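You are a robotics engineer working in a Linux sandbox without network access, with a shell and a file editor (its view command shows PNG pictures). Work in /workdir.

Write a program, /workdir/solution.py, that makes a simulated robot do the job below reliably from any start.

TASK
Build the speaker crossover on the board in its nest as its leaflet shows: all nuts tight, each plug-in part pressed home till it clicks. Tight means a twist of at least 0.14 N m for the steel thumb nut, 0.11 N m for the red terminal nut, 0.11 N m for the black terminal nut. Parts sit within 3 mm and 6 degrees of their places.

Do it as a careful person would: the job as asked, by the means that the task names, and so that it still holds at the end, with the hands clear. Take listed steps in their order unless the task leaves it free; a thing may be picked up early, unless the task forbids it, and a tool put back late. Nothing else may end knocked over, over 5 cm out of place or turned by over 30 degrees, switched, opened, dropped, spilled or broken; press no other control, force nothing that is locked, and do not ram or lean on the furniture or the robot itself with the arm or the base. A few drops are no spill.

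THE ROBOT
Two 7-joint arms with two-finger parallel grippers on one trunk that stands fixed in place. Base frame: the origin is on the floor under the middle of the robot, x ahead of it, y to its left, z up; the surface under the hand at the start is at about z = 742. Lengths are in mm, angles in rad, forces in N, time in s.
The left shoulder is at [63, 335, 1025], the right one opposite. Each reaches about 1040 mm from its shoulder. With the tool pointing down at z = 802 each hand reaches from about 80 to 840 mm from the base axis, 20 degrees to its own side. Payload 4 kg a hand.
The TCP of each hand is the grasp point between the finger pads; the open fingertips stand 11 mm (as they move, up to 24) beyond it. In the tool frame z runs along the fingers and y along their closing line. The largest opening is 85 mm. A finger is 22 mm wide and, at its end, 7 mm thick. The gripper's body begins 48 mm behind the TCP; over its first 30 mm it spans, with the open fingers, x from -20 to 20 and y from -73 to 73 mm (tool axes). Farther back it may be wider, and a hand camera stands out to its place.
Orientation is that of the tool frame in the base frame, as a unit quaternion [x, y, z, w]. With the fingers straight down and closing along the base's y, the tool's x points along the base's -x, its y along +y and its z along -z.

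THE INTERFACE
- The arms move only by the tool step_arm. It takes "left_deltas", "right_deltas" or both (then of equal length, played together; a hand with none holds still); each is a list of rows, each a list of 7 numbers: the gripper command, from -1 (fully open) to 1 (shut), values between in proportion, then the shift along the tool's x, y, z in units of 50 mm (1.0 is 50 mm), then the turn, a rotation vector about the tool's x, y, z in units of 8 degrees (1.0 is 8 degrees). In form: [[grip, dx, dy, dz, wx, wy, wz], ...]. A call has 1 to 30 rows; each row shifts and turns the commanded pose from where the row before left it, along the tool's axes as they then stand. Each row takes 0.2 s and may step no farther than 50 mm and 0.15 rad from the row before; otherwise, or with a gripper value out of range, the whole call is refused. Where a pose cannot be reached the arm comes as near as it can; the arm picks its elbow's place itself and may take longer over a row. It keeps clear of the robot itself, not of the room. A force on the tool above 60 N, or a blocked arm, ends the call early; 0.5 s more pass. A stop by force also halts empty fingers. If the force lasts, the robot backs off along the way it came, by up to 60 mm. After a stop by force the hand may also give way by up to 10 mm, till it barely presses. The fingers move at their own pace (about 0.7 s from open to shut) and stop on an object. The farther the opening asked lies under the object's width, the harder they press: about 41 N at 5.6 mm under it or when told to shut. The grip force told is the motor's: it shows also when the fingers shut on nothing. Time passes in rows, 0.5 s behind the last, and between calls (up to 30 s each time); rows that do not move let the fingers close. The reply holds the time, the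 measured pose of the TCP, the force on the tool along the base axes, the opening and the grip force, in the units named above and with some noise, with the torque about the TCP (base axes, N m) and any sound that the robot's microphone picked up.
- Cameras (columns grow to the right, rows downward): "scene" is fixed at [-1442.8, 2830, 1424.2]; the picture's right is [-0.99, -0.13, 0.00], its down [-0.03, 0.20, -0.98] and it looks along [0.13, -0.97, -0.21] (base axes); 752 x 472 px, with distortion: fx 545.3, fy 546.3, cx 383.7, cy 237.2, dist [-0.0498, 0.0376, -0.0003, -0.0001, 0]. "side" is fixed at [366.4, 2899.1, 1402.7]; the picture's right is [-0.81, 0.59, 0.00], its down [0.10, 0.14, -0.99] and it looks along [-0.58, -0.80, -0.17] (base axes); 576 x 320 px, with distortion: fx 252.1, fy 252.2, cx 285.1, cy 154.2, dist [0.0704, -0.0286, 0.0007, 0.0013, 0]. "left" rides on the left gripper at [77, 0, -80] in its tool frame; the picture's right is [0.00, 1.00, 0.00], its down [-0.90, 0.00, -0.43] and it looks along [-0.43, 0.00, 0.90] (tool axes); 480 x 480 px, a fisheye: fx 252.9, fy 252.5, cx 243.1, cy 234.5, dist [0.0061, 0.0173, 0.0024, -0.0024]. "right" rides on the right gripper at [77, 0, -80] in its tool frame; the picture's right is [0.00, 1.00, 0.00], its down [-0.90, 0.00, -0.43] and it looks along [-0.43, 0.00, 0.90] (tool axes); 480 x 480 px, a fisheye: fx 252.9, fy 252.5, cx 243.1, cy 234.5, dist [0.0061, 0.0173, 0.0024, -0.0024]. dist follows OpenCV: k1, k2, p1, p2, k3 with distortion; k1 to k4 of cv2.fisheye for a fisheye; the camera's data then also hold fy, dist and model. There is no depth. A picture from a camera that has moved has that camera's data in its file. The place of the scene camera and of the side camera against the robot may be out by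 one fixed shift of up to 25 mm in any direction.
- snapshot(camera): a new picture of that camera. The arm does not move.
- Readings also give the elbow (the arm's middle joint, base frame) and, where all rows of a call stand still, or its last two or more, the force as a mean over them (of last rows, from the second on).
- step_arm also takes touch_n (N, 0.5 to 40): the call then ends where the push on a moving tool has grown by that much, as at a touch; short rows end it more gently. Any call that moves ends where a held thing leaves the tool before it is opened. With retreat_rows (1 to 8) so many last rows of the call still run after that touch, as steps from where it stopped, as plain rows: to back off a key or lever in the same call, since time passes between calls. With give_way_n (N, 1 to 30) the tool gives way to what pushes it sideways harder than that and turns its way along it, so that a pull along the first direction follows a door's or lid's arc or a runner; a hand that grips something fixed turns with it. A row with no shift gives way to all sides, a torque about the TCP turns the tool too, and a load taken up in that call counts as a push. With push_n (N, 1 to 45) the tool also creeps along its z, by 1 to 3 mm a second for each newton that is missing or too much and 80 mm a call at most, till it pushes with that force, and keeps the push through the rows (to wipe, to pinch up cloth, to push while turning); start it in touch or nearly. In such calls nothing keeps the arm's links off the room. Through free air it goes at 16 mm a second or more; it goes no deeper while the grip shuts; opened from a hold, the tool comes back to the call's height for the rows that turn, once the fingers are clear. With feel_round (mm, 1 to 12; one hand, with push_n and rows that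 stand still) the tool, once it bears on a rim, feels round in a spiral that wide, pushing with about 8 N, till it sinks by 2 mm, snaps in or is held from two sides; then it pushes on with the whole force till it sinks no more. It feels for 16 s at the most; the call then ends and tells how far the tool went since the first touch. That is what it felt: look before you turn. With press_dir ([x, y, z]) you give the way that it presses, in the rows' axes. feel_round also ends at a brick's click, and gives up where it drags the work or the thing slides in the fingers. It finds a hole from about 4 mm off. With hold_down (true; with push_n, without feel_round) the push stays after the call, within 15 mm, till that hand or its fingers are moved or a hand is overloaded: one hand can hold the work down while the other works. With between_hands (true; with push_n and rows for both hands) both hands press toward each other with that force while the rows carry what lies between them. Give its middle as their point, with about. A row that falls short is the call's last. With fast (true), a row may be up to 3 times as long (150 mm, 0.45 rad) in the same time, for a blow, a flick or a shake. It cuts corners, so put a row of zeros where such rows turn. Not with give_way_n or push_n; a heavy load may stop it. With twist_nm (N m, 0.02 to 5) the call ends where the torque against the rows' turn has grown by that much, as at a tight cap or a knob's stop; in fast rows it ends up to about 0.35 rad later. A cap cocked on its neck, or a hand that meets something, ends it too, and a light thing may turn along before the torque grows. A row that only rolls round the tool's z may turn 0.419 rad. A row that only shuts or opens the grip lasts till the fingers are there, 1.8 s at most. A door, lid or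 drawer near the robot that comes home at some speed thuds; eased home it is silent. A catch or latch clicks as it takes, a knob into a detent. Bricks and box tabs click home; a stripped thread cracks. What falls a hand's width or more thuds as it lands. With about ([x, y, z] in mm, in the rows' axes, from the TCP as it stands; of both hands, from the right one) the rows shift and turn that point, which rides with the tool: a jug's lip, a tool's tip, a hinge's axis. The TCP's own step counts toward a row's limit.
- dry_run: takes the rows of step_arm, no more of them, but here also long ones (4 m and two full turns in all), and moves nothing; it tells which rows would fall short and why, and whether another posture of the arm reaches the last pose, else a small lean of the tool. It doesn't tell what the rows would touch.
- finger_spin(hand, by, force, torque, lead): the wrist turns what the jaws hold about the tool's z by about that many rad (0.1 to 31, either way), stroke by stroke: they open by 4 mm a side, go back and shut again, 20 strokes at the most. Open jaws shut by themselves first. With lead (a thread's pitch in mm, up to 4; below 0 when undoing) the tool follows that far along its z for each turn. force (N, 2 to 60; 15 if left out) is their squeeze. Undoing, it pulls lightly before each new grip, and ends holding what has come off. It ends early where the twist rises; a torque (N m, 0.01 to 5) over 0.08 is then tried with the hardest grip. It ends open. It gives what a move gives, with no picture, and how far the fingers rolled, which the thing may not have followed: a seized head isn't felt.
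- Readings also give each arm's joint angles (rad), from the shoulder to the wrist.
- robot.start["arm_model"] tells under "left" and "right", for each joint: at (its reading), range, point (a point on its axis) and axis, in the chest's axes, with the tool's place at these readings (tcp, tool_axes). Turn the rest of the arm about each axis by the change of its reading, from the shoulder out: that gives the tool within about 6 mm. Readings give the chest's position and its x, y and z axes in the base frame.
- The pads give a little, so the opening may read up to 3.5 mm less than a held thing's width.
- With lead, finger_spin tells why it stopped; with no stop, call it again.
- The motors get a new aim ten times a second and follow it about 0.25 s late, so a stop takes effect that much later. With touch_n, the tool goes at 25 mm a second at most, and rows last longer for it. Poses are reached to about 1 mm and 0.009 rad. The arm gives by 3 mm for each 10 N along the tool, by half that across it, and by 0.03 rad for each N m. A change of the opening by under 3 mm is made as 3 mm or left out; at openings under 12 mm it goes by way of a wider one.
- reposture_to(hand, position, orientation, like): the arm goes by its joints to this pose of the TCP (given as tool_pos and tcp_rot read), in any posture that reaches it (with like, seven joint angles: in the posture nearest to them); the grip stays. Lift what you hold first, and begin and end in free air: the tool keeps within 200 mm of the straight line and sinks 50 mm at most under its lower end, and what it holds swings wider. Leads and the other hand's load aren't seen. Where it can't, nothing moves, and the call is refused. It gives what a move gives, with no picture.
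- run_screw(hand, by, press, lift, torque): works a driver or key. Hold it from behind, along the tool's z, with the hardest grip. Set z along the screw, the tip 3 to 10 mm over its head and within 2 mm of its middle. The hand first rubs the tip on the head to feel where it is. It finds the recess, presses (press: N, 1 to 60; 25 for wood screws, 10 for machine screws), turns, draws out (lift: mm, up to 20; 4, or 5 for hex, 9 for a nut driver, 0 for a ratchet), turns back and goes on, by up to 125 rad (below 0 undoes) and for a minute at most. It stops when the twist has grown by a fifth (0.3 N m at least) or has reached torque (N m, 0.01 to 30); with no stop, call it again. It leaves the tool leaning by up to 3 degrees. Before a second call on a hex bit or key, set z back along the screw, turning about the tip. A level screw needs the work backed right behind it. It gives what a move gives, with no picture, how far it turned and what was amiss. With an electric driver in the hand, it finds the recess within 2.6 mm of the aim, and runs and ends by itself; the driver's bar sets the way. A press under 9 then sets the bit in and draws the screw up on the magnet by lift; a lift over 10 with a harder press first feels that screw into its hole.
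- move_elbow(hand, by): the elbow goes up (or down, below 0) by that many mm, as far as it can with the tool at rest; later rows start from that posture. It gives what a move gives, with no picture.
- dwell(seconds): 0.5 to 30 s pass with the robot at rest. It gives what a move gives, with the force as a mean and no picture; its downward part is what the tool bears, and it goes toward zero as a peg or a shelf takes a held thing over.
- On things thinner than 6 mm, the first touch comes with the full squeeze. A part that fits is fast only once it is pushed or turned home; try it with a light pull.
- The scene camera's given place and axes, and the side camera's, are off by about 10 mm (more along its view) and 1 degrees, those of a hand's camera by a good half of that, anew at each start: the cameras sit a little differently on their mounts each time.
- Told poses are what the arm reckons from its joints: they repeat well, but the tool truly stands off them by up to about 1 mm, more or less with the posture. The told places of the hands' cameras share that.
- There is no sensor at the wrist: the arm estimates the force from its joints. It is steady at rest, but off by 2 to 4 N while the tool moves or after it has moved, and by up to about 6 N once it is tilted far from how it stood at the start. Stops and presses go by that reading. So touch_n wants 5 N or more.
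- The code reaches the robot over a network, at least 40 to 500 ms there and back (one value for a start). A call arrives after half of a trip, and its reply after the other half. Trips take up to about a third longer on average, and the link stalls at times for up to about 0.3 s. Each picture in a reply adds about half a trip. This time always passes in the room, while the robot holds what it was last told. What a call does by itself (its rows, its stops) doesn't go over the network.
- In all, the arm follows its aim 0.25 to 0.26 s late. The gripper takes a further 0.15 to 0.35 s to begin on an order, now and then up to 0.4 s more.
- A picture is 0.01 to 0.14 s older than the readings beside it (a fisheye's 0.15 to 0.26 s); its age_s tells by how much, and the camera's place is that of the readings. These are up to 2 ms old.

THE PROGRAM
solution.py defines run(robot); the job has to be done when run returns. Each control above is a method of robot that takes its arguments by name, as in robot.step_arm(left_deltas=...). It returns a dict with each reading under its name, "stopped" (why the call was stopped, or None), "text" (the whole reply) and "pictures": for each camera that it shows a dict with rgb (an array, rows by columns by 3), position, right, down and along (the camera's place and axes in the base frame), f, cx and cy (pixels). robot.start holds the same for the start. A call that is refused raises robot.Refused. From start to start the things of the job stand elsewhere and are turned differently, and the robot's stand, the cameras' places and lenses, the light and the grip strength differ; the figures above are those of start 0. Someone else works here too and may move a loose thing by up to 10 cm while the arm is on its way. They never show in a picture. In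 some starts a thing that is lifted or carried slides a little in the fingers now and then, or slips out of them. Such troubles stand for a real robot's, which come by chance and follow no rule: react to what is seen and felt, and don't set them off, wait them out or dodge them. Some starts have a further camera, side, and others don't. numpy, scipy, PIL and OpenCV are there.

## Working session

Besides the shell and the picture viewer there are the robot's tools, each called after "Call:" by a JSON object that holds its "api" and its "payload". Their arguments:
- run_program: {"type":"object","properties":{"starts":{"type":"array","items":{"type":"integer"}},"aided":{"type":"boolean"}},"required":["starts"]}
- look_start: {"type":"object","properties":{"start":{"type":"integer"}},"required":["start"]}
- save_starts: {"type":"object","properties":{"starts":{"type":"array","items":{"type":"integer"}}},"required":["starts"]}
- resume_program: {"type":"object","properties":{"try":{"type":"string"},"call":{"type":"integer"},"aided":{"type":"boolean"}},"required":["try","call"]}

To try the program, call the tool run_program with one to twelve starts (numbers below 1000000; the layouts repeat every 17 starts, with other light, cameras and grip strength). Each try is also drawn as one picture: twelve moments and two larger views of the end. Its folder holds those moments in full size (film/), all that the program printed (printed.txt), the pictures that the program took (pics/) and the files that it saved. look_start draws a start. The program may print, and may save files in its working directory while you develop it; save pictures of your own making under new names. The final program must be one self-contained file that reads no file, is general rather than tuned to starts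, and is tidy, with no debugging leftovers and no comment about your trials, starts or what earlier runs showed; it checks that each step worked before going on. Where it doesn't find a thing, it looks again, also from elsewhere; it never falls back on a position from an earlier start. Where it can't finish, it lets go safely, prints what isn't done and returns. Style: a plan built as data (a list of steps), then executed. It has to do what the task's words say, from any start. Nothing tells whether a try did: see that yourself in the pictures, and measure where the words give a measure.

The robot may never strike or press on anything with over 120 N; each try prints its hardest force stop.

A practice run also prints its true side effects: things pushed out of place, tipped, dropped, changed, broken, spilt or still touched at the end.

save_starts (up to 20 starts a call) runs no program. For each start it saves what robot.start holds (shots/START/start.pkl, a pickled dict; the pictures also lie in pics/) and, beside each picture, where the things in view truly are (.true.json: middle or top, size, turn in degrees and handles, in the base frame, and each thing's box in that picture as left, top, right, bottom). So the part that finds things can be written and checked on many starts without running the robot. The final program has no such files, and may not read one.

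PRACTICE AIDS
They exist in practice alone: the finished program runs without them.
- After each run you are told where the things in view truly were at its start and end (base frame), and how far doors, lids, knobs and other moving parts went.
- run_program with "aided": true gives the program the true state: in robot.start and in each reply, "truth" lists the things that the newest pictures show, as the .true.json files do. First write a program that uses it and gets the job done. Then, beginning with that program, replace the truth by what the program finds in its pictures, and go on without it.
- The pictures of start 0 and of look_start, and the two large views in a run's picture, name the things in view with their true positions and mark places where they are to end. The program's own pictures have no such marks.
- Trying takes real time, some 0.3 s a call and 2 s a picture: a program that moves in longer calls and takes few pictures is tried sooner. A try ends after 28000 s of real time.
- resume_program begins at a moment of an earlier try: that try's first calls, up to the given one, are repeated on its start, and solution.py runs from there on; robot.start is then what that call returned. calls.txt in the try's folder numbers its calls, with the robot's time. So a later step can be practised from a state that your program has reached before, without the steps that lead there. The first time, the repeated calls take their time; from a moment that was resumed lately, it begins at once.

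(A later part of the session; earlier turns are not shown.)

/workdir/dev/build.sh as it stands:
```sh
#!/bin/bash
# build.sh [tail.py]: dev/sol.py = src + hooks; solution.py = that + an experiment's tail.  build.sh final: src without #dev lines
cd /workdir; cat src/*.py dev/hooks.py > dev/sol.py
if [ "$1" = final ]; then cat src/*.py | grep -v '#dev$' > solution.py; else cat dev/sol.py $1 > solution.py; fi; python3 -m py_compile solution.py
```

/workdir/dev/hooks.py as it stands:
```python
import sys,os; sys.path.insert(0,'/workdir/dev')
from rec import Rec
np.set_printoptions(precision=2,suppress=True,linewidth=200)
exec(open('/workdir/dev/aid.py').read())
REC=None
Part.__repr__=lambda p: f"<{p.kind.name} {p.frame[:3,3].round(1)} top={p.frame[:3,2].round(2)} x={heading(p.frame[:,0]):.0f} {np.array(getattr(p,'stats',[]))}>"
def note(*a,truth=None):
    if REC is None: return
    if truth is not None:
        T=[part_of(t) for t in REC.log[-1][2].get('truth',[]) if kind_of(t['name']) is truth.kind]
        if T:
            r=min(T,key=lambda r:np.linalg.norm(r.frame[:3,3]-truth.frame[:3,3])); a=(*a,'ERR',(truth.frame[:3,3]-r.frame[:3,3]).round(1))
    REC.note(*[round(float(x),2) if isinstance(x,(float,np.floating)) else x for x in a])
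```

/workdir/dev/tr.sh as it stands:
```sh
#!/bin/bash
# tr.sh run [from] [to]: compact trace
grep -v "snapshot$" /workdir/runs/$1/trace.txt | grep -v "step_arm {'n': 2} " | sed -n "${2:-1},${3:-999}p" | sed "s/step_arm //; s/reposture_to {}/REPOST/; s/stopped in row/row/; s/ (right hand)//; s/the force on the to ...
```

Call:
{"api": "run_program", "payload": {"starts": [510,511,512,513,514,515,516,517,518,519,520,521], "aided": true}}

```text
start 510: the program ran to its end; ended at 369 s after 132 calls; force stops 0; side effects: none; picture: runs/011_start510/film.png
truly, at the start (base frame, mm): large copper coil middle [528.0, -178.0, 755.0], turned -149.0 degrees; white clamp disc middle [746.0, -265.0, 746.0], turned 53.0 degrees; medium copper coil middle [373.0, -458.0, 751.0], turned -56.0 degrees; white clamp disc middle [589.0, -258.0, 746.0], turned -65.0 degrees; small copper coil middle [718.0, -324.0, 751.0], turned -131.0 degrees; white clamp disc middle [648.0, -134.0, 746.0], turned 146.0 degrees; red terminal nut middle [405.0, -826.0, 749.0], turned -164.0 degrees; black terminal nut middle [438.0, -474.0, 749.0], turned 111.0 degrees; steel thumb nut middle [707.0, -484.0, 749.0], turned -105.0 degrees; steel thumb nut middle [338.0, -203.0, 747.0], turned 85.0 degrees; steel thumb nut middle [644.0, -211.0, 749.0], turned -107.0 degrees; red capacitor middle [492.0, -769.0, 753.0], turned 136.0 degrees; yellow capacitor middle [370.0, -763.0, 749.0], turned -121.0 degrees; blue capacitor middle [713.0, -568.0, 749.0], turned 95.0 degrees; blue capacitor middle [641.0, -690.0, 749.0], turned -133.0 degrees; white resistor middle [425.0, -293.0, 746.0], turned -168.0 degrees
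truly, at the end (base frame, mm): large copper coil middle [528.0, -178.0, 755.0], turned -149.0 degrees; white clamp disc middle [746.0, -265.0, 746.0], turned 53.0 degrees; medium copper coil middle [373.0, -458.0, 751.0], turned -56.0 degrees; white clamp disc middle [589.0, -258.0, 746.0], turned -65.0 degrees; small copper coil middle [718.0, -324.0, 751.0], turned -131.0 degrees; white clamp disc middle [648.0, -134.0, 746.0], turned 146.0 degrees; red terminal nut middle [507.0, -322.0, 784.0], turned 74.0 degrees; black terminal nut middle [552.0, -351.0, 771.0], turned -49.0 degrees; steel thumb nut middle [707.0, -484.0, 749.0], turned -105.0 degrees; steel thumb nut middle [338.0, -203.0, 747.0], turned 85.0 degrees; steel thumb nut middle [644.0, -211.0, 749.0], turned -107.0 degrees; red capacitor middle [492.0, -769.0, 753.0], turned 136.0 degrees; blue capacitor middle [713.0, -568.0, 749.0], turned 95.0 degrees; blue capacitor middle [641.0, -690.0, 749.0], turned -133.0 degrees; white resistor middle [425.0, -293.0, 746.0], turned -168.0 degrees; white resistor middle [565.0, -726.0, 748.0], turned -144.0 degrees

start 511: the program ran to its end; ended at 150 s after 65 calls; force stops 0; side effects: xo coil0 is still touched; picture: runs/011_start511/film.png
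truly, at the start (base frame, mm): large copper coil middle [396.0, -102.0, 753.0], turned -78.0 degrees; white clamp disc middle [367.0, -310.0, 744.0], turned -42.0 degrees; medium copper coil middle [580.0, -197.0, 753.0], turned -134.0 degrees; white clamp disc middle [657.0, -252.0, 746.0], turned 169.0 degrees; small copper coil middle [717.0, -481.0, 751.0], turned 150.0 degrees; white clamp disc middle [646.0, -105.0, 746.0], turned -46.0 degrees; red terminal nut middle [305.0, -762.0, 749.0], turned -160.0 degrees; black terminal nut middle [704.0, -612.0, 751.0], turned 0.0 degrees; steel thumb nut middle [715.0, -109.0, 749.0], turned 140.0 degrees; steel thumb nut middle [776.0, -100.0, 749.0], turned 159.0 degrees; steel thumb nut middle [524.0, -105.0, 749.0], turned -140.0 degrees; red capacitor middle [437.0, -379.0, 752.0], turned 91.0 degrees; yellow capacitor middle [500.0, -730.0, 751.0], turned -75.0 degrees; blue capacitor middle [538.0, -631.0, 749.0], turned 99.0 degrees; blue capacitor middle [634.0, -647.0, 749.0], turned 41.0 degrees; white resistor middle [434.0, -671.0, 746.0], turned 13.0 degrees
truly, at the end (base frame, mm): large copper coil middle [396.0, -102.0, 848.0], turned -78.0 degrees; white clamp disc middle [367.0, -310.0, 744.0], turned -42.0 degrees; medium copper coil middle [580.0, -197.0, 753.0], turned -134.0 degrees; white clamp disc middle [657.0, -252.0, 746.0], turned 169.0 degrees; small copper coil middle [717.0, -481.0, 751.0], turned 150.0 degrees; white clamp disc middle [646.0, -105.0, 746.0], turned -46.0 degrees; black terminal nut middle [704.0, -612.0, 751.0], turned 0.0 degrees; steel thumb nut middle [715.0, -109.0, 749.0], turned 140.0 degrees; steel thumb nut middle [776.0, -100.0, 749.0], turned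 159.0 degrees; steel thumb nut middle [524.0, -105.0, 749.0], turned -140.0 degrees; red capacitor middle [437.0, -379.0, 752.0], turned 91.0 degrees; yellow capacitor middle [500.0, -730.0, 751.0], turned -75.0 degrees; blue capacitor middle [538.0, -631.0, 749.0], turned 99.0 degrees; blue capacitor middle [634.0, -647.0, 749.0], turned 41.0 degrees; white resistor middle [434.0, -671.0, 746.0], turned 13.0 degrees; white resistor middle [471.0, -802.0, 748.0], turned 24.0 degrees
trouble Trouble("there is no room for the hand at the large coil's place")

start 512: the program ran to its end; ended at 115 s after 65 calls; force stops 0; side effects: xo coil1 is still touched; picture: runs/011_start512/film.png
truly, at the start (base frame, mm): large copper coil middle [720.0, -294.0, 755.0], turned 162.0 degrees; white clamp disc middle [478.0, -170.0, 746.0], turned -52.0 degrees; medium copper coil middle [544.0, -103.0, 753.0], turned -99.0 degrees; white clamp disc middle [666.0, -198.0, 746.0], turned 173.0 degrees; small copper coil middle [436.0, -470.0, 750.0], turned 140.0 degrees; white clamp disc middle [664.0, -91.0, 746.0], turned 86.0 degrees; red terminal nut middle [734.0, -624.0, 751.0], turned 11.0 degrees; black terminal nut middle [360.0, -455.0, 749.0], turned -14.0 degrees; steel thumb nut middle [367.0, -323.0, 747.0], turned -125.0 degrees; steel thumb nut middle [380.0, -211.0, 747.0], turned -1.0 degrees; steel thumb nut middle [622.0, -208.0, 749.0], turned 170.0 degrees; red capacitor middle [656.0, -779.0, 753.0], turned 82.0 degrees; yellow capacitor middle [543.0, -620.0, 751.0], turned -69.0 degrees; blue capacitor middle [603.0, -673.0, 749.0], turned -161.0 degrees; blue capacitor middle [352.0, -568.0, 747.0], turned -30.0 degrees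; white resistor middle [496.0, -748.0, 748.0], turned -119.0 degrees
truly, at the end (base frame, mm): large copper coil middle [720.0, -294.0, 755.0], turned 162.0 degrees; white clamp disc middle [478.0, -170.0, 746.0], turned -52.0 degrees; medium copper coil middle [544.0, -102.0, 845.0], turned -99.0 degrees; white clamp disc middle [666.0, -198.0, 746.0], turned 173.0 degrees; small copper coil middle [436.0, -470.0, 750.0], turned 140.0 degrees; white clamp disc middle [664.0, -91.0, 746.0], turned 86.0 degrees; red terminal nut middle [734.0, -624.0, 751.0], turned 11.0 degrees; black terminal nut middle [360.0, -455.0, 749.0], turned -14.0 degrees; steel thumb nut middle [367.0, -323.0, 747.0], turned -125.0 degrees; steel thumb nut middle [380.0, -211.0, 747.0], turned -1.0 degrees; steel thumb nut middle [622.0, -208.0, 749.0], turned 170.0 degrees; red capacitor middle [656.0, -779.0, 753.0], turned 82.0 degrees; yellow capacitor middle [543.0, -620.0, 751.0], turned -69.0 degrees; blue capacitor middle [603.0, -673.0, 749.0], turned -161.0 degrees; blue capacitor middle [352.0, -568.0, 747.0], turned -30.0 degrees; white resistor middle [496.0, -748.0, 748.0], turned -119.0 degrees
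trouble Trouble("there is no room for the hand at the medium coil's place")

start 513: the program ran to its end; ended at 126 s after 65 calls; force stops 0; side effects: xo coil2 is still touched; picture: runs/011_start513/film.png
truly, at the start (base frame, mm): large copper coil middle [706.0, -148.0, 755.0], turned 158.0 degrees; white clamp disc middle [332.0, -120.0, 744.0], turned -88.0 degrees; medium copper coil middle [343.0, -441.0, 751.0], turned -162.0 degrees; white clamp disc middle [730.0, -333.0, 746.0], turned 15.0 degrees; small copper coil middle [416.0, -415.0, 749.0], turned 41.0 degrees; white clamp disc middle [496.0, -179.0, 746.0], turned 156.0 degrees; red terminal nut middle [457.0, -815.0, 749.0], turned -170.0 degrees; black terminal nut middle [537.0, -789.0, 751.0], turned -135.0 degrees; steel thumb nut middle [695.0, -257.0, 749.0], turned 140.0 degrees; steel thumb nut middle [729.0, -401.0, 749.0], turned 172.0 degrees; steel thumb nut middle [748.0, -462.0, 749.0], turned 160.0 degrees; red capacitor middle [360.0, -575.0, 751.0], turned -5.0 degrees; yellow capacitor middle [715.0, -695.0, 751.0], turned -53.0 degrees; blue capacitor middle [630.0, -831.0, 747.0], turned 77.0 degrees; blue capacitor middle [659.0, -619.0, 749.0], turned -47.0 degrees; white resistor middle [596.0, -681.0, 748.0], turned 1.0 degrees
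truly, at the end (base frame, mm): large copper coil middle [706.0, -148.0, 755.0], turned 158.0 degrees; white clamp disc middle [332.0, -120.0, 744.0], turned -88.0 degrees; medium copper coil middle [343.0, -441.0, 751.0], turned -162.0 degrees; white clamp disc middle [730.0, -333.0, 746.0], turned 15.0 degrees; small copper coil middle [416.0, -417.0, 844.0], turned 41.0 degrees; white clamp disc middle [496.0, -179.0, 746.0], turned 156.0 degrees; red terminal nut middle [457.0, -815.0, 749.0], turned -170.0 degrees; black terminal nut middle [537.0, -789.0, 751.0], turned -135.0 degrees; steel thumb nut middle [695.0, -257.0, 749.0], turned 140.0 degrees; steel thumb nut middle [729.0, -401.0, 749.0], turned 172.0 degrees; steel thumb nut middle [748.0, -462.0, 749.0], turned 160.0 degrees; red capacitor middle [360.0, -575.0, 751.0], turned -5.0 degrees; yellow capacitor middle [715.0, -695.0, 751.0], turned -53.0 degrees; blue capacitor middle [630.0, -831.0, 747.0], turned 77.0 degrees; blue capacitor middle [659.0, -619.0, 749.0], turned -47.0 degrees; white resistor middle [596.0, -681.0, 748.0], turned 1.0 degrees
trouble Trouble("there is no room for the hand at the small coil's place")

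start 514: the program ran to its end; ended at 276 s after 149 calls; force stops 1, the hardest at 62 N; side effects: xo board is still touched; xo low is still touched; picture: runs/011_start514/film.png
truly, at the start (base frame, mm): large copper coil middle [400.0, -440.0, 753.0], turned -125.0 degrees; white clamp disc middle [738.0, -142.0, 746.0], turned -66.0 degrees; medium copper coil middle [267.0, -155.0, 751.0], turned 5.0 degrees; white clamp disc middle [382.0, -127.0, 744.0], turned -32.0 degrees; small copper coil middle [536.0, -208.0, 751.0], turned -27.0 degrees; white clamp disc middle [798.0, -159.0, 746.0], turned -177.0 degrees; red terminal nut middle [409.0, -236.0, 749.0], turned 107.0 degrees; black terminal nut middle [433.0, -516.0, 749.0], turned -35.0 degrees; steel thumb nut middle [711.0, -324.0, 749.0], turned 168.0 degrees; steel thumb nut middle [842.0, -171.0, 749.0], turned -122.0 degrees; steel thumb nut middle [596.0, -259.0, 749.0], turned -88.0 degrees; red capacitor middle [568.0, -602.0, 753.0], turned -176.0 degrees; yellow capacitor middle [320.0, -772.0, 749.0], turned -105.0 degrees; blue capacitor middle [611.0, -652.0, 749.0], turned -7.0 degrees; blue capacitor middle [711.0, -590.0, 749.0], turned -39.0 degrees; white resistor middle [473.0, -814.0, 746.0], turned 95.0 degrees
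truly, at the end (base frame, mm): large copper coil middle [400.0, -440.0, 753.0], turned -125.0 degrees; white clamp disc middle [738.0, -142.0, 746.0], turned -66.0 degrees; medium copper coil middle [267.0, -155.0, 751.0], turned 5.0 degrees; white clamp disc middle [382.0, -127.0, 744.0], turned -32.0 degrees; small copper coil middle [536.0, -208.0, 751.0], turned -27.0 degrees; white clamp disc middle [798.0, -159.0, 746.0], turned -177.0 degrees; red terminal nut middle [409.0, -236.0, 749.0], turned 107.0 degrees; black terminal nut middle [433.0, -516.0, 749.0], turned -35.0 degrees; steel thumb nut middle [711.0, -324.0, 749.0], turned 168.0 degrees; steel thumb nut middle [842.0, -171.0, 749.0], turned -122.0 degrees; steel thumb nut middle [596.0, -259.0, 749.0], turned -88.0 degrees; red capacitor middle [568.0, -602.0, 753.0], turned -176.0 degrees; yellow capacitor middle [320.0, -772.0, 749.0], turned -105.0 degrees; blue capacitor middle [611.0, -652.0, 749.0], turned -7.0 degrees; blue capacitor middle [711.0, -590.0, 749.0], turned -39.0 degrees; white resistor middle [473.0, -814.0, 746.0], turned 95.0 degrees
trouble Trouble('the arm did not get there (stopped in row 10 (right hand): the force on the tool passed its limit at 62 N (the readings are from after the stop); the commanded pose is now the measured one)')

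start 515: the program ran to its end; ended at 242 s after 116 calls; force stops 0; side effects: xo board is still touched; xo blue1 is still touched; picture: runs/011_start515/film.png
truly, at the start (base frame, mm): large copper coil middle [298.0, -371.0, 753.0], turned -97.0 degrees; white clamp disc middle [863.0, -238.0, 746.0], turned -36.0 degrees; medium copper coil middle [421.0, -456.0, 751.0], turned 38.0 degrees; small copper coil middle [711.0, -382.0, 751.0], turned 162.0 degrees; white clamp disc middle [591.0, -168.0, 746.0], turned -158.0 degrees; red terminal nut middle [436.0, -710.0, 749.0], turned -108.0 degrees; black terminal nut middle [513.0, -814.0, 751.0], turned -87.0 degrees; steel thumb nut middle [426.0, -223.0, 747.0], turned -123.0 degrees; steel thumb nut middle [681.0, -266.0, 749.0], turned -153.0 degrees; steel thumb nut middle [779.0, -224.0, 749.0], turned 14.0 degrees; red capacitor middle [350.0, -471.0, 751.0], turned 95.0 degrees; yellow capacitor middle [356.0, -641.0, 749.0], turned 22.0 degrees; blue capacitor middle [708.0, -538.0, 749.0], turned 127.0 degrees; blue capacitor middle [589.0, -809.0, 749.0], turned 134.0 degrees; white resistor middle [597.0, -706.0, 748.0], turned -52.0 degrees; white resistor middle [284.0, -793.0, 746.0], turned 112.0 degrees
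truly, at the end (base frame, mm): large copper coil middle [298.0, -371.0, 753.0], turned -97.0 degrees; white clamp disc middle [863.0, -238.0, 746.0], turned -36.0 degrees; medium copper coil middle [421.0, -456.0, 751.0], turned 38.0 degrees; small copper coil middle [711.0, -382.0, 751.0], turned 162.0 degrees; white clamp disc middle [591.0, -168.0, 746.0], turned -158.0 degrees; red terminal nut middle [436.0, -710.0, 749.0], turned -108.0 degrees; black terminal nut middle [513.0, -814.0, 751.0], turned -87.0 degrees; steel thumb nut middle [426.0, -223.0, 747.0], turned -123.0 degrees; steel thumb nut middle [681.0, -266.0, 749.0], turned -153.0 degrees; steel thumb nut middle [779.0, -224.0, 749.0], turned 14.0 degrees; red capacitor middle [350.0, -471.0, 751.0], turned 95.0 degrees; yellow capacitor middle [356.0, -641.0, 749.0], turned 22.0 degrees; blue capacitor middle [708.0, -538.0, 749.0], turned 127.0 degrees; blue capacitor middle [554.0, -574.0, 775.0], turned 90.0 degrees; white resistor middle [597.0, -706.0, 748.0], turned -52.0 degrees; pink fuse middle [360.0, -777.0, 745.0], turned 12.0 degrees
trouble Trouble('the arm did not get there ()')

start 516: the program ran to its end; ended at 184 s after 93 calls; force stops 0; side effects: xo blue0 is still touched; picture: runs/011_start516/film.png
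truly, at the start (base frame, mm): large copper coil middle [342.0, -279.0, 753.0], turned 133.0 degrees; white clamp disc middle [551.0, -248.0, 746.0], turned 37.0 degrees; medium copper coil middle [374.0, -450.0, 751.0], turned 134.0 degrees; white clamp disc middle [709.0, -424.0, 746.0], turned -144.0 degrees; small copper coil middle [451.0, -265.0, 751.0], turned 121.0 degrees; white clamp disc middle [608.0, -244.0, 746.0], turned 155.0 degrees; red terminal nut middle [717.0, -513.0, 751.0], turned 148.0 degrees; black terminal nut middle [537.0, -622.0, 751.0], turned -73.0 degrees; steel thumb nut middle [653.0, -147.0, 749.0], turned 152.0 degrees; steel thumb nut middle [815.0, -164.0, 749.0], turned 174.0 degrees; steel thumb nut middle [489.0, -205.0, 749.0], turned 26.0 degrees; red capacitor middle [563.0, -844.0, 751.0], turned -128.0 degrees; yellow capacitor middle [396.0, -526.0, 749.0], turned -154.0 degrees; blue capacitor middle [327.0, -548.0, 747.0], turned 82.0 degrees; blue capacitor middle [387.0, -632.0, 747.0], turned 130.0 degrees; white resistor middle [646.0, -632.0, 748.0], turned 69.0 degrees
truly, at the end (base frame, mm): large copper coil middle [342.0, -279.0, 753.0], turned 133.0 degrees; white clamp disc middle [551.0, -248.0, 746.0], turned 37.0 degrees; medium copper coil middle [374.0, -450.0, 751.0], turned 134.0 degrees; white clamp disc middle [709.0, -424.0, 746.0], turned -144.0 degrees; small copper coil middle [451.0, -265.0, 751.0], turned 121.0 degrees; white clamp disc middle [608.0, -244.0, 746.0], turned 155.0 degrees; red terminal nut middle [717.0, -513.0, 751.0], turned 148.0 degrees; black terminal nut middle [537.0, -622.0, 751.0], turned -73.0 degrees; steel thumb nut middle [653.0, -147.0, 749.0], turned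 152.0 degrees; steel thumb nut middle [815.0, -164.0, 749.0], turned 174.0 degrees; steel thumb nut middle [489.0, -205.0, 749.0], turned 26.0 degrees; red capacitor middle [563.0, -844.0, 751.0], turned -128.0 degrees; yellow capacitor middle [396.0, -526.0, 749.0], turned -154.0 degrees; blue capacitor middle [556.0, -521.0, 776.0], turned -90.0 degrees; blue capacitor middle [387.0, -632.0, 747.0], turned 130.0 degrees; white resistor middle [646.0, -632.0, 748.0], turned 69.0 degrees
trouble Trouble('the arm did not get there ()')

start 517: the program ran to its end; ended at 420 s after 235 calls; force stops 0; side effects: none; picture: runs/011_start517/film.png
truly, at the start (base frame, mm): large copper coil middle [415.0, -440.0, 753.0], turned 167.0 degrees; white clamp disc middle [466.0, -195.0, 744.0], turned -93.0 degrees; medium copper coil middle [602.0, -265.0, 753.0], turned 35.0 degrees; white clamp disc middle [408.0, -278.0, 744.0], turned -27.0 degrees; small copper coil middle [700.0, -254.0, 751.0], turned 128.0 degrees; white clamp disc middle [773.0, -444.0, 746.0], turned -27.0 degrees; red terminal nut middle [543.0, -843.0, 751.0], turned 36.0 degrees; black terminal nut middle [814.0, -742.0, 751.0], turned -1.0 degrees; steel thumb nut middle [792.0, -335.0, 749.0], turned 117.0 degrees; steel thumb nut middle [745.0, -158.0, 749.0], turned 24.0 degrees; steel thumb nut middle [521.0, -287.0, 749.0], turned 114.0 degrees; red capacitor middle [651.0, -858.0, 752.0], turned 165.0 degrees; yellow capacitor middle [437.0, -726.0, 749.0], turned 147.0 degrees; blue capacitor middle [518.0, -737.0, 749.0], turned 34.0 degrees; blue capacitor middle [519.0, -674.0, 749.0], turned -100.0 degrees; white resistor middle [375.0, -560.0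, 746.0], turned 9.0 degrees
truly, at the end (base frame, mm): large copper coil middle [415.0, -440.0, 753.0], turned 167.0 degrees; white clamp disc middle [466.0, -195.0, 744.0], turned -93.0 degrees; medium copper coil middle [602.0, -265.0, 753.0], turned 35.0 degrees; white clamp disc middle [408.0, -278.0, 744.0], turned -27.0 degrees; small copper coil middle [700.0, -254.0, 751.0], turned 128.0 degrees; white clamp disc middle [773.0, -444.0, 746.0], turned -27.0 degrees; red terminal nut middle [543.0, -843.0, 751.0], turned 36.0 degrees; black terminal nut middle [814.0, -742.0, 751.0], turned -1.0 degrees; steel thumb nut middle [792.0, -335.0, 749.0], turned 117.0 degrees; steel thumb nut middle [745.0, -158.0, 749.0], turned 24.0 degrees; steel thumb nut middle [521.0, -287.0, 749.0], turned 114.0 degrees; red capacitor middle [651.0, -858.0, 752.0], turned 165.0 degrees; yellow capacitor middle [437.0, -726.0, 749.0], turned 147.0 degrees; blue capacitor middle [518.0, -737.0, 749.0], turned 34.0 degrees; blue capacitor middle [519.0, -674.0, 749.0], turned -100.0 degrees; white resistor middle [557.0, -483.0, 777.0], turned -90.0 degrees

start 518: the program ran to its end; ended at 363 s after 191 calls; force stops 0; side effects: xo yellow is still touched; picture: runs/011_start518/film.png
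truly, at the start (base frame, mm): large copper coil middle [383.0, -298.0, 753.0], turned 70.0 degrees; white clamp disc middle [476.0, -267.0, 746.0], turned -111.0 degrees; medium copper coil middle [820.0, -192.0, 753.0], turned 152.0 degrees; white clamp disc middle [673.0, -233.0, 746.0], turned 15.0 degrees; small copper coil middle [712.0, -365.0, 751.0], turned -88.0 degrees; white clamp disc middle [693.0, -123.0, 746.0], turned -173.0 degrees; red terminal nut middle [422.0, -453.0, 749.0], turned 67.0 degrees; black terminal nut middle [489.0, -705.0, 751.0], turned 78.0 degrees; steel thumb nut middle [360.0, -102.0, 747.0], turned 124.0 degrees; steel thumb nut middle [438.0, -131.0, 747.0], turned 124.0 degrees; steel thumb nut middle [533.0, -230.0, 749.0], turned 106.0 degrees; red capacitor middle [733.0, -604.0, 753.0], turned -30.0 degrees; yellow capacitor middle [719.0, -665.0, 751.0], turned -36.0 degrees; blue capacitor middle [584.0, -732.0, 749.0], turned -41.0 degrees; blue capacitor middle [662.0, -770.0, 749.0], turned 163.0 degrees; white resistor middle [400.0, -709.0, 746.0], turned 37.0 degrees
truly, at the end (base frame, mm): large copper coil middle [383.0, -298.0, 753.0], turned 70.0 degrees; white clamp disc middle [476.0, -267.0, 746.0], turned -111.0 degrees; medium copper coil middle [820.0, -192.0, 753.0], turned 152.0 degrees; white clamp disc middle [673.0, -233.0, 746.0], turned 15.0 degrees; small copper coil middle [712.0, -365.0, 751.0], turned -88.0 degrees; white clamp disc middle [693.0, -123.0, 746.0], turned -173.0 degrees; red terminal nut middle [422.0, -453.0, 749.0], turned 67.0 degrees; black terminal nut middle [489.0, -705.0, 751.0], turned 78.0 degrees; steel thumb nut middle [360.0, -102.0, 747.0], turned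 124.0 degrees; steel thumb nut middle [438.0, -131.0, 747.0], turned 124.0 degrees; steel thumb nut middle [533.0, -230.0, 749.0], turned 106.0 degrees; red capacitor middle [531.0, -367.0, 789.0], turned -139.0 degrees; yellow capacitor middle [555.0, -407.0, 785.0], turned -90.0 degrees; blue capacitor middle [584.0, -732.0, 749.0], turned -41.0 degrees; blue capacitor middle [662.0, -770.0, 749.0], turned 163.0 degrees; white resistor middle [400.0, -709.0, 746.0], turned 37.0 degrees
trouble Trouble('the arm did not get there ()')

start 519: the program ran to its end; ended at 201 s after 122 calls; force stops 0; side effects: xo ohm0 is still touched; picture: runs/011_start519/film.png
truly, at the start (base frame, mm): large copper coil middle [704.0, -188.0, 755.0], turned -104.0 degrees; white clamp disc middle [541.0, -141.0, 746.0], turned -83.0 degrees; medium copper coil middle [368.0, -473.0, 751.0], turned -134.0 degrees; white clamp disc middle [343.0, -108.0, 744.0], turned 27.0 degrees; small copper coil middle [723.0, -523.0, 751.0], turned -87.0 degrees; white clamp disc middle [391.0, -166.0, 744.0], turned -145.0 degrees; red terminal nut middle [397.0, -237.0, 749.0], turned -112.0 degrees; black terminal nut middle [733.0, -580.0, 751.0], turned 136.0 degrees; steel thumb nut middle [838.0, -158.0, 749.0], turned 71.0 degrees; steel thumb nut middle [459.0, -244.0, 749.0], turned 156.0 degrees; steel thumb nut middle [777.0, -182.0, 749.0], turned 37.0 degrees; red capacitor middle [389.0, -645.0, 751.0], turned 110.0 degrees; yellow capacitor middle [691.0, -765.0, 751.0], turned 34.0 degrees; blue capacitor middle [631.0, -708.0, 749.0], turned -27.0 degrees; blue capacitor middle [620.0, -758.0, 749.0], turned 8.0 degrees; white resistor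 middle [727.0, -638.0, 748.0], turned 45.0 degrees
truly, at the end (base frame, mm): large copper coil middle [704.0, -188.0, 755.0], turned -104.0 degrees; white clamp disc middle [541.0, -141.0, 746.0], turned -83.0 degrees; medium copper coil middle [368.0, -473.0, 751.0], turned -134.0 degrees; white clamp disc middle [343.0, -108.0, 744.0], turned 27.0 degrees; small copper coil middle [723.0, -523.0, 751.0], turned -87.0 degrees; white clamp disc middle [391.0, -166.0, 744.0], turned -145.0 degrees; red terminal nut middle [397.0, -237.0, 749.0], turned -112.0 degrees; black terminal nut middle [733.0, -580.0, 751.0], turned 136.0 degrees; steel thumb nut middle [838.0, -158.0, 749.0], turned 71.0 degrees; steel thumb nut middle [459.0, -244.0, 749.0], turned 156.0 degrees; steel thumb nut middle [777.0, -182.0, 749.0], turned 37.0 degrees; red capacitor middle [389.0, -645.0, 751.0], turned 110.0 degrees; yellow capacitor middle [691.0, -765.0, 751.0], turned 34.0 degrees; blue capacitor middle [631.0, -708.0, 749.0], turned -27.0 degrees; blue capacitor middle [620.0, -758.0, 749.0], turned 8.0 degrees; white resistor middle [337.0, -730.0, 756.0], turned 62.0 degrees
trouble Trouble('the arm did not get there (stopped in row 4 (right hand): the arm was blocked; the commanded pose is now the measured one)')

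start 520: the program ran to its end; ended at 112 s after 65 calls; force stops 0; side effects: xo coil0 is still touched; picture: runs/011_start520/film.png
truly, at the start (base frame, mm): large copper coil middle [726.0, -423.0, 755.0], turned 36.0 degrees; white clamp disc middle [429.0, -393.0, 744.0], turned 43.0 degrees; medium copper coil middle [680.0, -164.0, 753.0], turned -36.0 degrees; white clamp disc middle [374.0, -326.0, 744.0], turned 82.0 degrees; small copper coil middle [546.0, -114.0, 751.0], turned -1.0 degrees; white clamp disc middle [687.0, -89.0, 746.0], turned -104.0 degrees; red terminal nut middle [729.0, -767.0, 751.0], turned -39.0 degrees; black terminal nut middle [744.0, -581.0, 751.0], turned 37.0 degrees; steel thumb nut middle [518.0, -253.0, 749.0], turned -111.0 degrees; steel thumb nut middle [749.0, -326.0, 749.0], turned 156.0 degrees; steel thumb nut middle [344.0, -444.0, 747.0], turned -65.0 degrees; red capacitor middle [563.0, -667.0, 753.0], turned -57.0 degrees; yellow capacitor middle [683.0, -849.0, 749.0], turned -176.0 degrees; blue capacitor middle [395.0, -521.0, 747.0], turned -71.0 degrees; blue capacitor middle [457.0, -801.0, 749.0], turned 168.0 degrees; white resistor middle [529.0, -732.0, 748.0], turned -137.0 degrees
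truly, at the end (base frame, mm): large copper coil middle [725.0, -422.0, 847.0], turned 36.0 degrees; white clamp disc middle [429.0, -393.0, 744.0], turned 43.0 degrees; medium copper coil middle [680.0, -164.0, 753.0], turned -36.0 degrees; white clamp disc middle [374.0, -326.0, 744.0], turned 82.0 degrees; small copper coil middle [546.0, -114.0, 751.0], turned -1.0 degrees; white clamp disc middle [687.0, -89.0, 746.0], turned -104.0 degrees; red terminal nut middle [729.0, -767.0, 751.0], turned -39.0 degrees; black terminal nut middle [744.0, -581.0, 751.0], turned 37.0 degrees; steel thumb nut middle [518.0, -253.0, 749.0], turned -111.0 degrees; steel thumb nut middle [749.0, -326.0, 749.0], turned 156.0 degrees; steel thumb nut middle [344.0, -444.0, 747.0], turned -65.0 degrees; red capacitor middle [563.0, -667.0, 753.0], turned -57.0 degrees; yellow capacitor middle [683.0, -849.0, 749.0], turned -176.0 degrees; blue capacitor middle [395.0, -521.0, 747.0], turned -71.0 degrees; blue capacitor middle [457.0, -801.0, 749.0], turned 168.0 degrees; white resistor middle [529.0, -732.0, 748.0], turned -137.0 degrees
trouble Trouble("there is no room for the hand at the large coil's place")

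start 521: the program ran to its end; ended at 487 s after 227 calls; force stops 0; side effects: none; picture: runs/011_start521/film.png
truly, at the start (base frame, mm): large copper coil middle [517.0, -205.0, 755.0], turned 43.0 degrees; white clamp disc middle [411.0, -77.0, 744.0], turned 63.0 degrees; medium copper coil middle [671.0, -138.0, 753.0], turned -129.0 degrees; white clamp disc middle [701.0, -420.0, 746.0], turned 82.0 degrees; small copper coil middle [340.0, -209.0, 749.0], turned 171.0 degrees; white clamp disc middle [662.0, -257.0, 746.0], turned -150.0 degrees; red terminal nut middle [420.0, -405.0, 749.0], turned 9.0 degrees; black terminal nut middle [722.0, -493.0, 751.0], turned 107.0 degrees; steel thumb nut middle [741.0, -338.0, 749.0], turned 116.0 degrees; steel thumb nut middle [544.0, -126.0, 749.0], turned -4.0 degrees; steel thumb nut middle [437.0, -190.0, 747.0], turned 59.0 degrees; red capacitor middle [474.0, -788.0, 753.0], turned -86.0 degrees; yellow capacitor middle [423.0, -617.0, 749.0], turned -123.0 degrees; blue capacitor middle [552.0, -671.0, 749.0], turned -9.0 degrees; blue capacitor middle [669.0, -731.0, 749.0], turned 93.0 degrees; white resistor middle [422.0, -530.0, 746.0], turned -82.0 degrees
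truly, at the end (base frame, mm): large copper coil middle [517.0, -205.0, 755.0], turned 43.0 degrees; white clamp disc middle [411.0, -77.0, 744.0], turned 63.0 degrees; medium copper coil middle [671.0, -138.0, 753.0], turned -129.0 degrees; white clamp disc middle [701.0, -420.0, 746.0], turned 82.0 degrees; small copper coil middle [340.0, -209.0, 749.0], turned 171.0 degrees; red terminal nut middle [420.0, -405.0, 749.0], turned 9.0 degrees; black terminal nut middle [722.0, -493.0, 751.0], turned 107.0 degrees; steel thumb nut middle [741.0, -338.0, 749.0], turned 116.0 degrees; steel thumb nut middle [544.0, -126.0, 749.0], turned -4.0 degrees; steel thumb nut middle [437.0, -190.0, 747.0], turned 59.0 degrees; red capacitor middle [474.0, -788.0, 753.0], turned -86.0 degrees; yellow capacitor middle [423.0, -617.0, 749.0], turned -123.0 degrees; blue capacitor middle [452.0, -523.0, 753.0], turned 100.0 degrees; blue capacitor middle [583.0, -415.0, 770.0], turned 9.0 degrees; white resistor middle [420.0, -531.0, 746.0], turned -83.0 degrees; white resistor middle [729.0, -639.0, 748.0], turned 64.0 degrees
trouble Trouble('the arm did not get there (stopped in row 4 (right hand): the arm was blocked; the commanded pose is now the measured one)')
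```

```bash
cd /workdir
for k in 510 511 512 513 514 515 516 517 518 519 520 521; do echo -n "$k $(grep -c '   found' runs/011_start$k/trace.txt) "; grep '   board' runs/011_start$k/trace.txt; done; dev/tr.sh 011_start510 40 200 170
```

```text
510 21    board [ 569.46 -435.1   760.29] 0.01 0.95
511 20    board [ 570.99 -434.32  760.12] 0.02 0.94
512 20    board [ 569.63 -434.07  760.44] -0.01 0.94
513 20    board [ 570.5  -435.7   760.02] -0.03 0.94
514 19    board [ 570.67 -435.02  759.23] 0.05 0.89
515 20    board [ 569.29 -485.78  760.35] -0.04 0.95
516 20    board [ 570.27 -433.52  761.06] 0.05 0.95
517 20    board [ 619.81 -484.81  760.35] -0.03 0.96
518 20    board [ 570.26 -436.28  760.12] -0.02 0.94
519 20    board [ 570.96 -435.11  760.03] 0.05 0.92
520 20    board [ 570.37 -434.39  760.73] 0.0 0.94
521 20    board [ 568.62 -435.04  759.37] 0.06 0.93
   found <small coil [ 717.3 -324.   751.3] top=[0. 0. 1.] x=-0 [1.31 0.51 0.84 0.82]>
   found <black terminal nut [ 438.  -474.2  749.2] top=[0. 0. 1.] x=0 [1.2  0.47 0.76 0.72]>
   move <black terminal nut [ 438.  -474.2  749.2] top=[0. 0. 1.] x=0 [1.2  0.47 0.76 0.72]> 20 [-0.37  0.46  0.    1.92  0.    0.76  0.37] None
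#55 t105.3 {n: 1} [300.8,-726.4,937.9] F[0.7,0.2,-0.7] wid=36.3 gri=0.0  
#56 t108.5 REPOST [437.9,-473.5,864.0] F[0.7,-0.2,0.9] wid=36.3 gri=0.1  
   see <black terminal nut [ 438.2 -474.3  749.3] top=[0. 0. 1.] x=-13 []> 0.76 [  0.21  -0.09   0.05   0.     0.   -12.99] ERR [ 0.2 -0.3  0.3]
#59 t111.1 {n: 3} [438.2,-474.3,819.4] F[-0.6,-0.2,0.2] wid=36.3 gri=0.1  
#60 t113.3 {n: 8,touch_n: 12} [438.2,-474.3,782.3] F[0.2,0.4,1.8] wid=36.3 gri=0.1  
   see <black terminal nut [ 438.9 -474.5  749.3] top=[0. 0. 1.] x=-13 []> 0.04 [ 0.7  -0.04  0.    0.    0.    0.  ] ERR [41.9 51.5  0.3]
   lost
#63 t116.5 {n: 6} [438.1,-474.5,864.5] F[0.3,1.1,-0.4] wid=36.3 gri=0.1  
#64 t118.2 {n: 1} [438.1,-474.4,864.2] F[-0.1,0.9,-0.4] wid=84.9 gri=0.1  
#65 t119.8 REPOST [377.1,-474.3,903.6] F[0.8,0.0,-0.2] wid=84.9 gri=0.1  
#68 t128.2 REPOST [437.9,-413.4,903.4] F[-0.4,-0.5,0.7] wid=84.9 gri=0.0  
   found <black terminal nut [ 396.9 -526.4  749.3] top=[0. 0. 1.] x=5 [1.29 0.51 0.79 0.24]>
   move <black terminal nut [ 396.9 -526.4  749.3] top=[0. 0. 1.] x=5 [1.29 0.51 0.79 0.24]> 20 [-0.53  0.44  0.    1.97  0.    0.74  0.61] None
#71 t131.5 {n: 1} [437.8,-413.5,903.3] F[-0.5,-0.5,0.7] wid=36.3 gri=0.2  
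#72 t138.6 REPOST [396.8,-526.4,864.9] F[-0.2,0.5,-0.2] wid=36.3 gri=0.1  
   see <black terminal nut [ 396.7 -526.1  749.3] top=[0. 0. 1.] x=20 []> 0.78 [-0.19  0.34  0.    0.    0.   14.98] ERR [-0.3 -0.1  0.3]
#75 t141.2 {n: 3} [397.1,-526.4,819.1] F[0.3,-0.2,0.7] wid=36.3 gri=0.0  
#76 t143.4 {n: 8,touch_n: 12} [396.2,-526.4,781.2] F[1.1,-0.7,1.0] wid=36.3 gri=0.0  
   see <black terminal nut [ 397.1 -526.5  749.3] top=[0. 0. 1.] x=6 []> 0.72 [  0.19  -0.52   0.     0.     0.   -13.36] ERR [ 0.1 -0.5  0.3]
#79 t146.2 {n: 4,touch_n: 8} [397.1,-526.6,774.5] F[0.1,0.6,0.7] wid=36.3 gri=0.1  
#80 t147.7 {n: 1} [397.1,-526.5,774.7] F[0.1,0.5,0.9] wid=19.5 gri=38.6  
#81 t149.6 {n: 6} [397.0,-526.6,864.5] F[0.6,-0.1,0.5] wid=19.5 gri=38.9  
#82 t152.0 REPOST [505.1,-362.6,864.0] F[-1.2,-1.5,-0.5] wid=19.5 gri=39.1  
#83 t153.3 {n: 3} [505.3,-363.9,833.2] F[-0.3,0.7,1.2] wid=19.5 gri=38.5  
   hold [-1.83  0.01 -0.74  0.   -7.43  0.  ] 0.82 ERR [-3.1 -0.4  1.2]
   local [-0.22 -0.2   0.23  0.    0.    0.04] 0.96 220
#86 t155.6 {n: 1} [504.9,-363.6,821.7] F[1.0,-1.2,0.0] wid=19.5 gri=38.9  
   hold [-1.95  0.06  6.7   0.    9.41  0.  ] 0.59 ERR [-3.8  0.  -6.1]
   local [-0.03 -0.14  0.14  0.    0.    0.01] 0.98 217
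#89 t159.1 {n: 7} [510.2,-363.1,824.9] F[-0.1,0.5,0.3] wid=19.5 gri=38.7  
   lined up [-0.08 -0.09 -0.24  0.11 -0.08 -0.23]
#90 t162.1 {n: 16,touch_n: 6} [510.0,-362.6,817.6] F[0.9,-0.2,1.0] wid=19.5 gri=38.6 row 12: TOUCH 
   touch at 4.9 (0,0,0,0,0,0)
#91 t185.1 finger_spin {by: 25,force: 20,torque: 0.2,lead: 1.0} [510.3,-362.6,814.3] F[1.5,-0.4,0.2] wid=0.0 gri=31.5 the grip shut on nothing {fingers rolled: 3.84,strok
#92 t187.3 finger_spin {by: 25,force: 20,torque: 0.2,lead: 1.0} [510.3,-362.6,814.3] F[1.4,-0.4,0.2] wid=0.0 gri=31.7 the jaws are shut,and hold nothing {fingers rolled: 
#93 t189.4 finger_spin {by: 25,force: 20,torque: 0.2,lead: 1.0} [510.3,-362.6,814.3] F[1.4,-0.4,0.2] wid=0.0 gri=31.1 the jaws are shut,and hold nothing {fingers rolled: 
#94 t191.7 finger_spin {by: 25,force: 20,torque: 0.2,lead: 1.0} [510.3,-362.6,814.3] F[1.5,-0.3,0.2] wid=0.0 gri=31.5 the jaws are shut,and hold nothing {fingers rolled: 
#95 t193.8 finger_spin {by: 1,force: 20,torque: 0.2,lead: 1.0} [510.3,-362.6,814.3] F[1.4,-0.4,0.2] wid=0.0 gri=31.4 the jaws are shut,and hold nothing {fingers rolled: 0
   result ERR [-42.6 -12.1   9.3]
#98 t196.6 {n: 4} [510.6,-363.1,864.9] F[0.3,0.0,0.5] wid=0.0 gri=31.4  
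   result ERR [-42.6 -12.1   9.3]
   move <red terminal nut [ 404.5 -825.7  749.3] top=[0. 0. 1.] x=-33 [1.37 0.69 0.73 0.98]> 20 [-0.97  0.85  0.    1.14 -0.    1.15  1.71] None
#101 t199.3 {n: 1} [510.4,-363.0,864.3] F[0.4,0.0,0.6] wid=36.0 gri=0.1  
#102 t206.5 REPOST [404.6,-826.2,864.0] F[0.4,0.5,0.1] wid=36.0 gri=0.1  
   see <red terminal nut [ 404.4 -826.1  749.3] top=[0. 0. 1.] x=-20 []> 0.78 [ 0.12 -0.36  0.01  0.    0.   12.95] ERR [-0.6 -0.1  0.3]
#105 t209.1 {n: 3} [404.0,-825.7,819.4] F[1.0,-0.4,0.9] wid=36.0 gri=0.1  
#106 t211.3 {n: 8,touch_n: 12} [404.7,-826.7,782.0] F[0.6,-1.2,1.5] wid=36.0 gri=0.0  
   see <red terminal nut [ 404.7 -826.3  749.3] top=[0. 0. 1.] x=-10 []> 0.75 [ 0.34 -0.07  0.    0.    0.   10.02] ERR [-0.3 -0.3  0.3]
#109 t214.0 {n: 4,touch_n: 8} [404.5,-826.7,774.9] F[-0.1,-0.2,0.7] wid=36.0 gri=0.1  
#110 t215.3 {n: 1} [404.4,-826.7,775.0] F[-0.1,-0.3,0.9] wid=20.1 gri=38.4  
#111 t217.2 {n: 6} [404.4,-826.9,863.7] F[0.4,-0.3,0.1] wid=20.1 gri=38.4  
#112 t223.0 REPOST [505.1,-323.4,864.6] F[1.2,-0.7,0.6] wid=20.1 gri=38.8  
#113 t224.2 {n: 3} [504.7,-322.5,832.6] F[0.7,-1.7,0.8] wid=20.1 gri=39.7  
   hold [-1.55  0.01 -0.23  0.   -6.91  0.  ] 0.79 ERR [-2.7 -0.   0.3]
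   local [-0.1  -0.23  0.3   0.    0.    0.08] 0.97 139
#116 t226.5 {n: 1} [502.9,-323.4,823.2] F[-0.2,1.0,-0.1] wid=20.1 gri=38.9  
   hold [-0.07  0.03  0.29  0.    0.43  0.  ] 0.76 ERR [-2.6  0.1 -0.6]
   local [-0.29 -0.06  0.05  0.    0.    0.03] 0.96 139
#119 t229.5 {n: 5} [503.8,-322.9,819.5] F[1.0,-0.1,1.3] wid=20.1 gri=38.8  
   lined up [ 0.54 -0.23 -0.37  0.11  0.16  0.12]
#120 t231.2 {n: 16,touch_n: 6} [503.1,-322.6,818.0] F[-1.3,0.0,-0.3] wid=20.1 gri=38.4 row 6: TOUCH 
   touch at 10.9 (0,0,0,0,0,0)
#121 t248.4 {n: 5,push_n: 10,feel_round: 4} [501.6,-323.1,812.6] F[-0.4,-3.1,7.8] wid=20.1 gri=39.1  {the right tool went since the first touch: [-2.1,-0.4,-5.5]}
   felt 5.5 [-1.05 -0.03 -5.69 -0.68  0.16 -0.15]
#122 t250.1 {n: 9,touch_n: 6} [501.7,-322.1,812.7] F[1.1,-2.4,-0.5] wid=20.1 gri=39.0 row 5: TOUCH 
   touch at 5.6
#123 t314.1 finger_spin {by: 25,force: 20,torque: 0.2,lead: 1.0} [503.7,-323.6,813.6] F[0.0,0.7,-0.1] wid=29.7 gri=0.0  {fingers rolled: 16.232,strokes: 6}
#124 t357.8 finger_spin {by: 25,force: 20,torque: 0.2,lead: 1.0} [502.7,-325.2,817.8] F[-0.2,0.4,0.4] wid=30.0 gri=0.1 it turns too hard,or the strokes slip,at about 0.08
#125 t360.5 finger_spin {by: 25,force: 20,torque: 0.2,lead: 1.0} [502.7,-325.2,817.8] F[0.2,-0.6,-0.2] wid=0.0 gri=31.7 the jaws are shut,and hold nothing {fingers rolled
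#126 t362.7 finger_spin {by: 25,force: 20,torque: 0.2,lead: 1.0} [502.7,-325.2,817.8] F[0.2,-0.6,-0.2] wid=0.0 gri=31.3 the jaws are shut,and hold nothing {fingers rolled
#127 t364.8 finger_spin {by: 1,force: 20,torque: 0.2,lead: 1.0} [502.7,-325.2,817.8] F[0.2,-0.6,-0.1] wid=0.0 gri=31.4 the jaws are shut,and hold nothing {fingers rolled:
   result ERR [-1.6 -1.1 -2.7]
#130 t367.7 {n: 4} [502.2,-325.3,864.1] F[1.0,1.1,-0.7] wid=0.0 gri=31.3  
   result ERR [-1.6 -1.1 -2.7]
```

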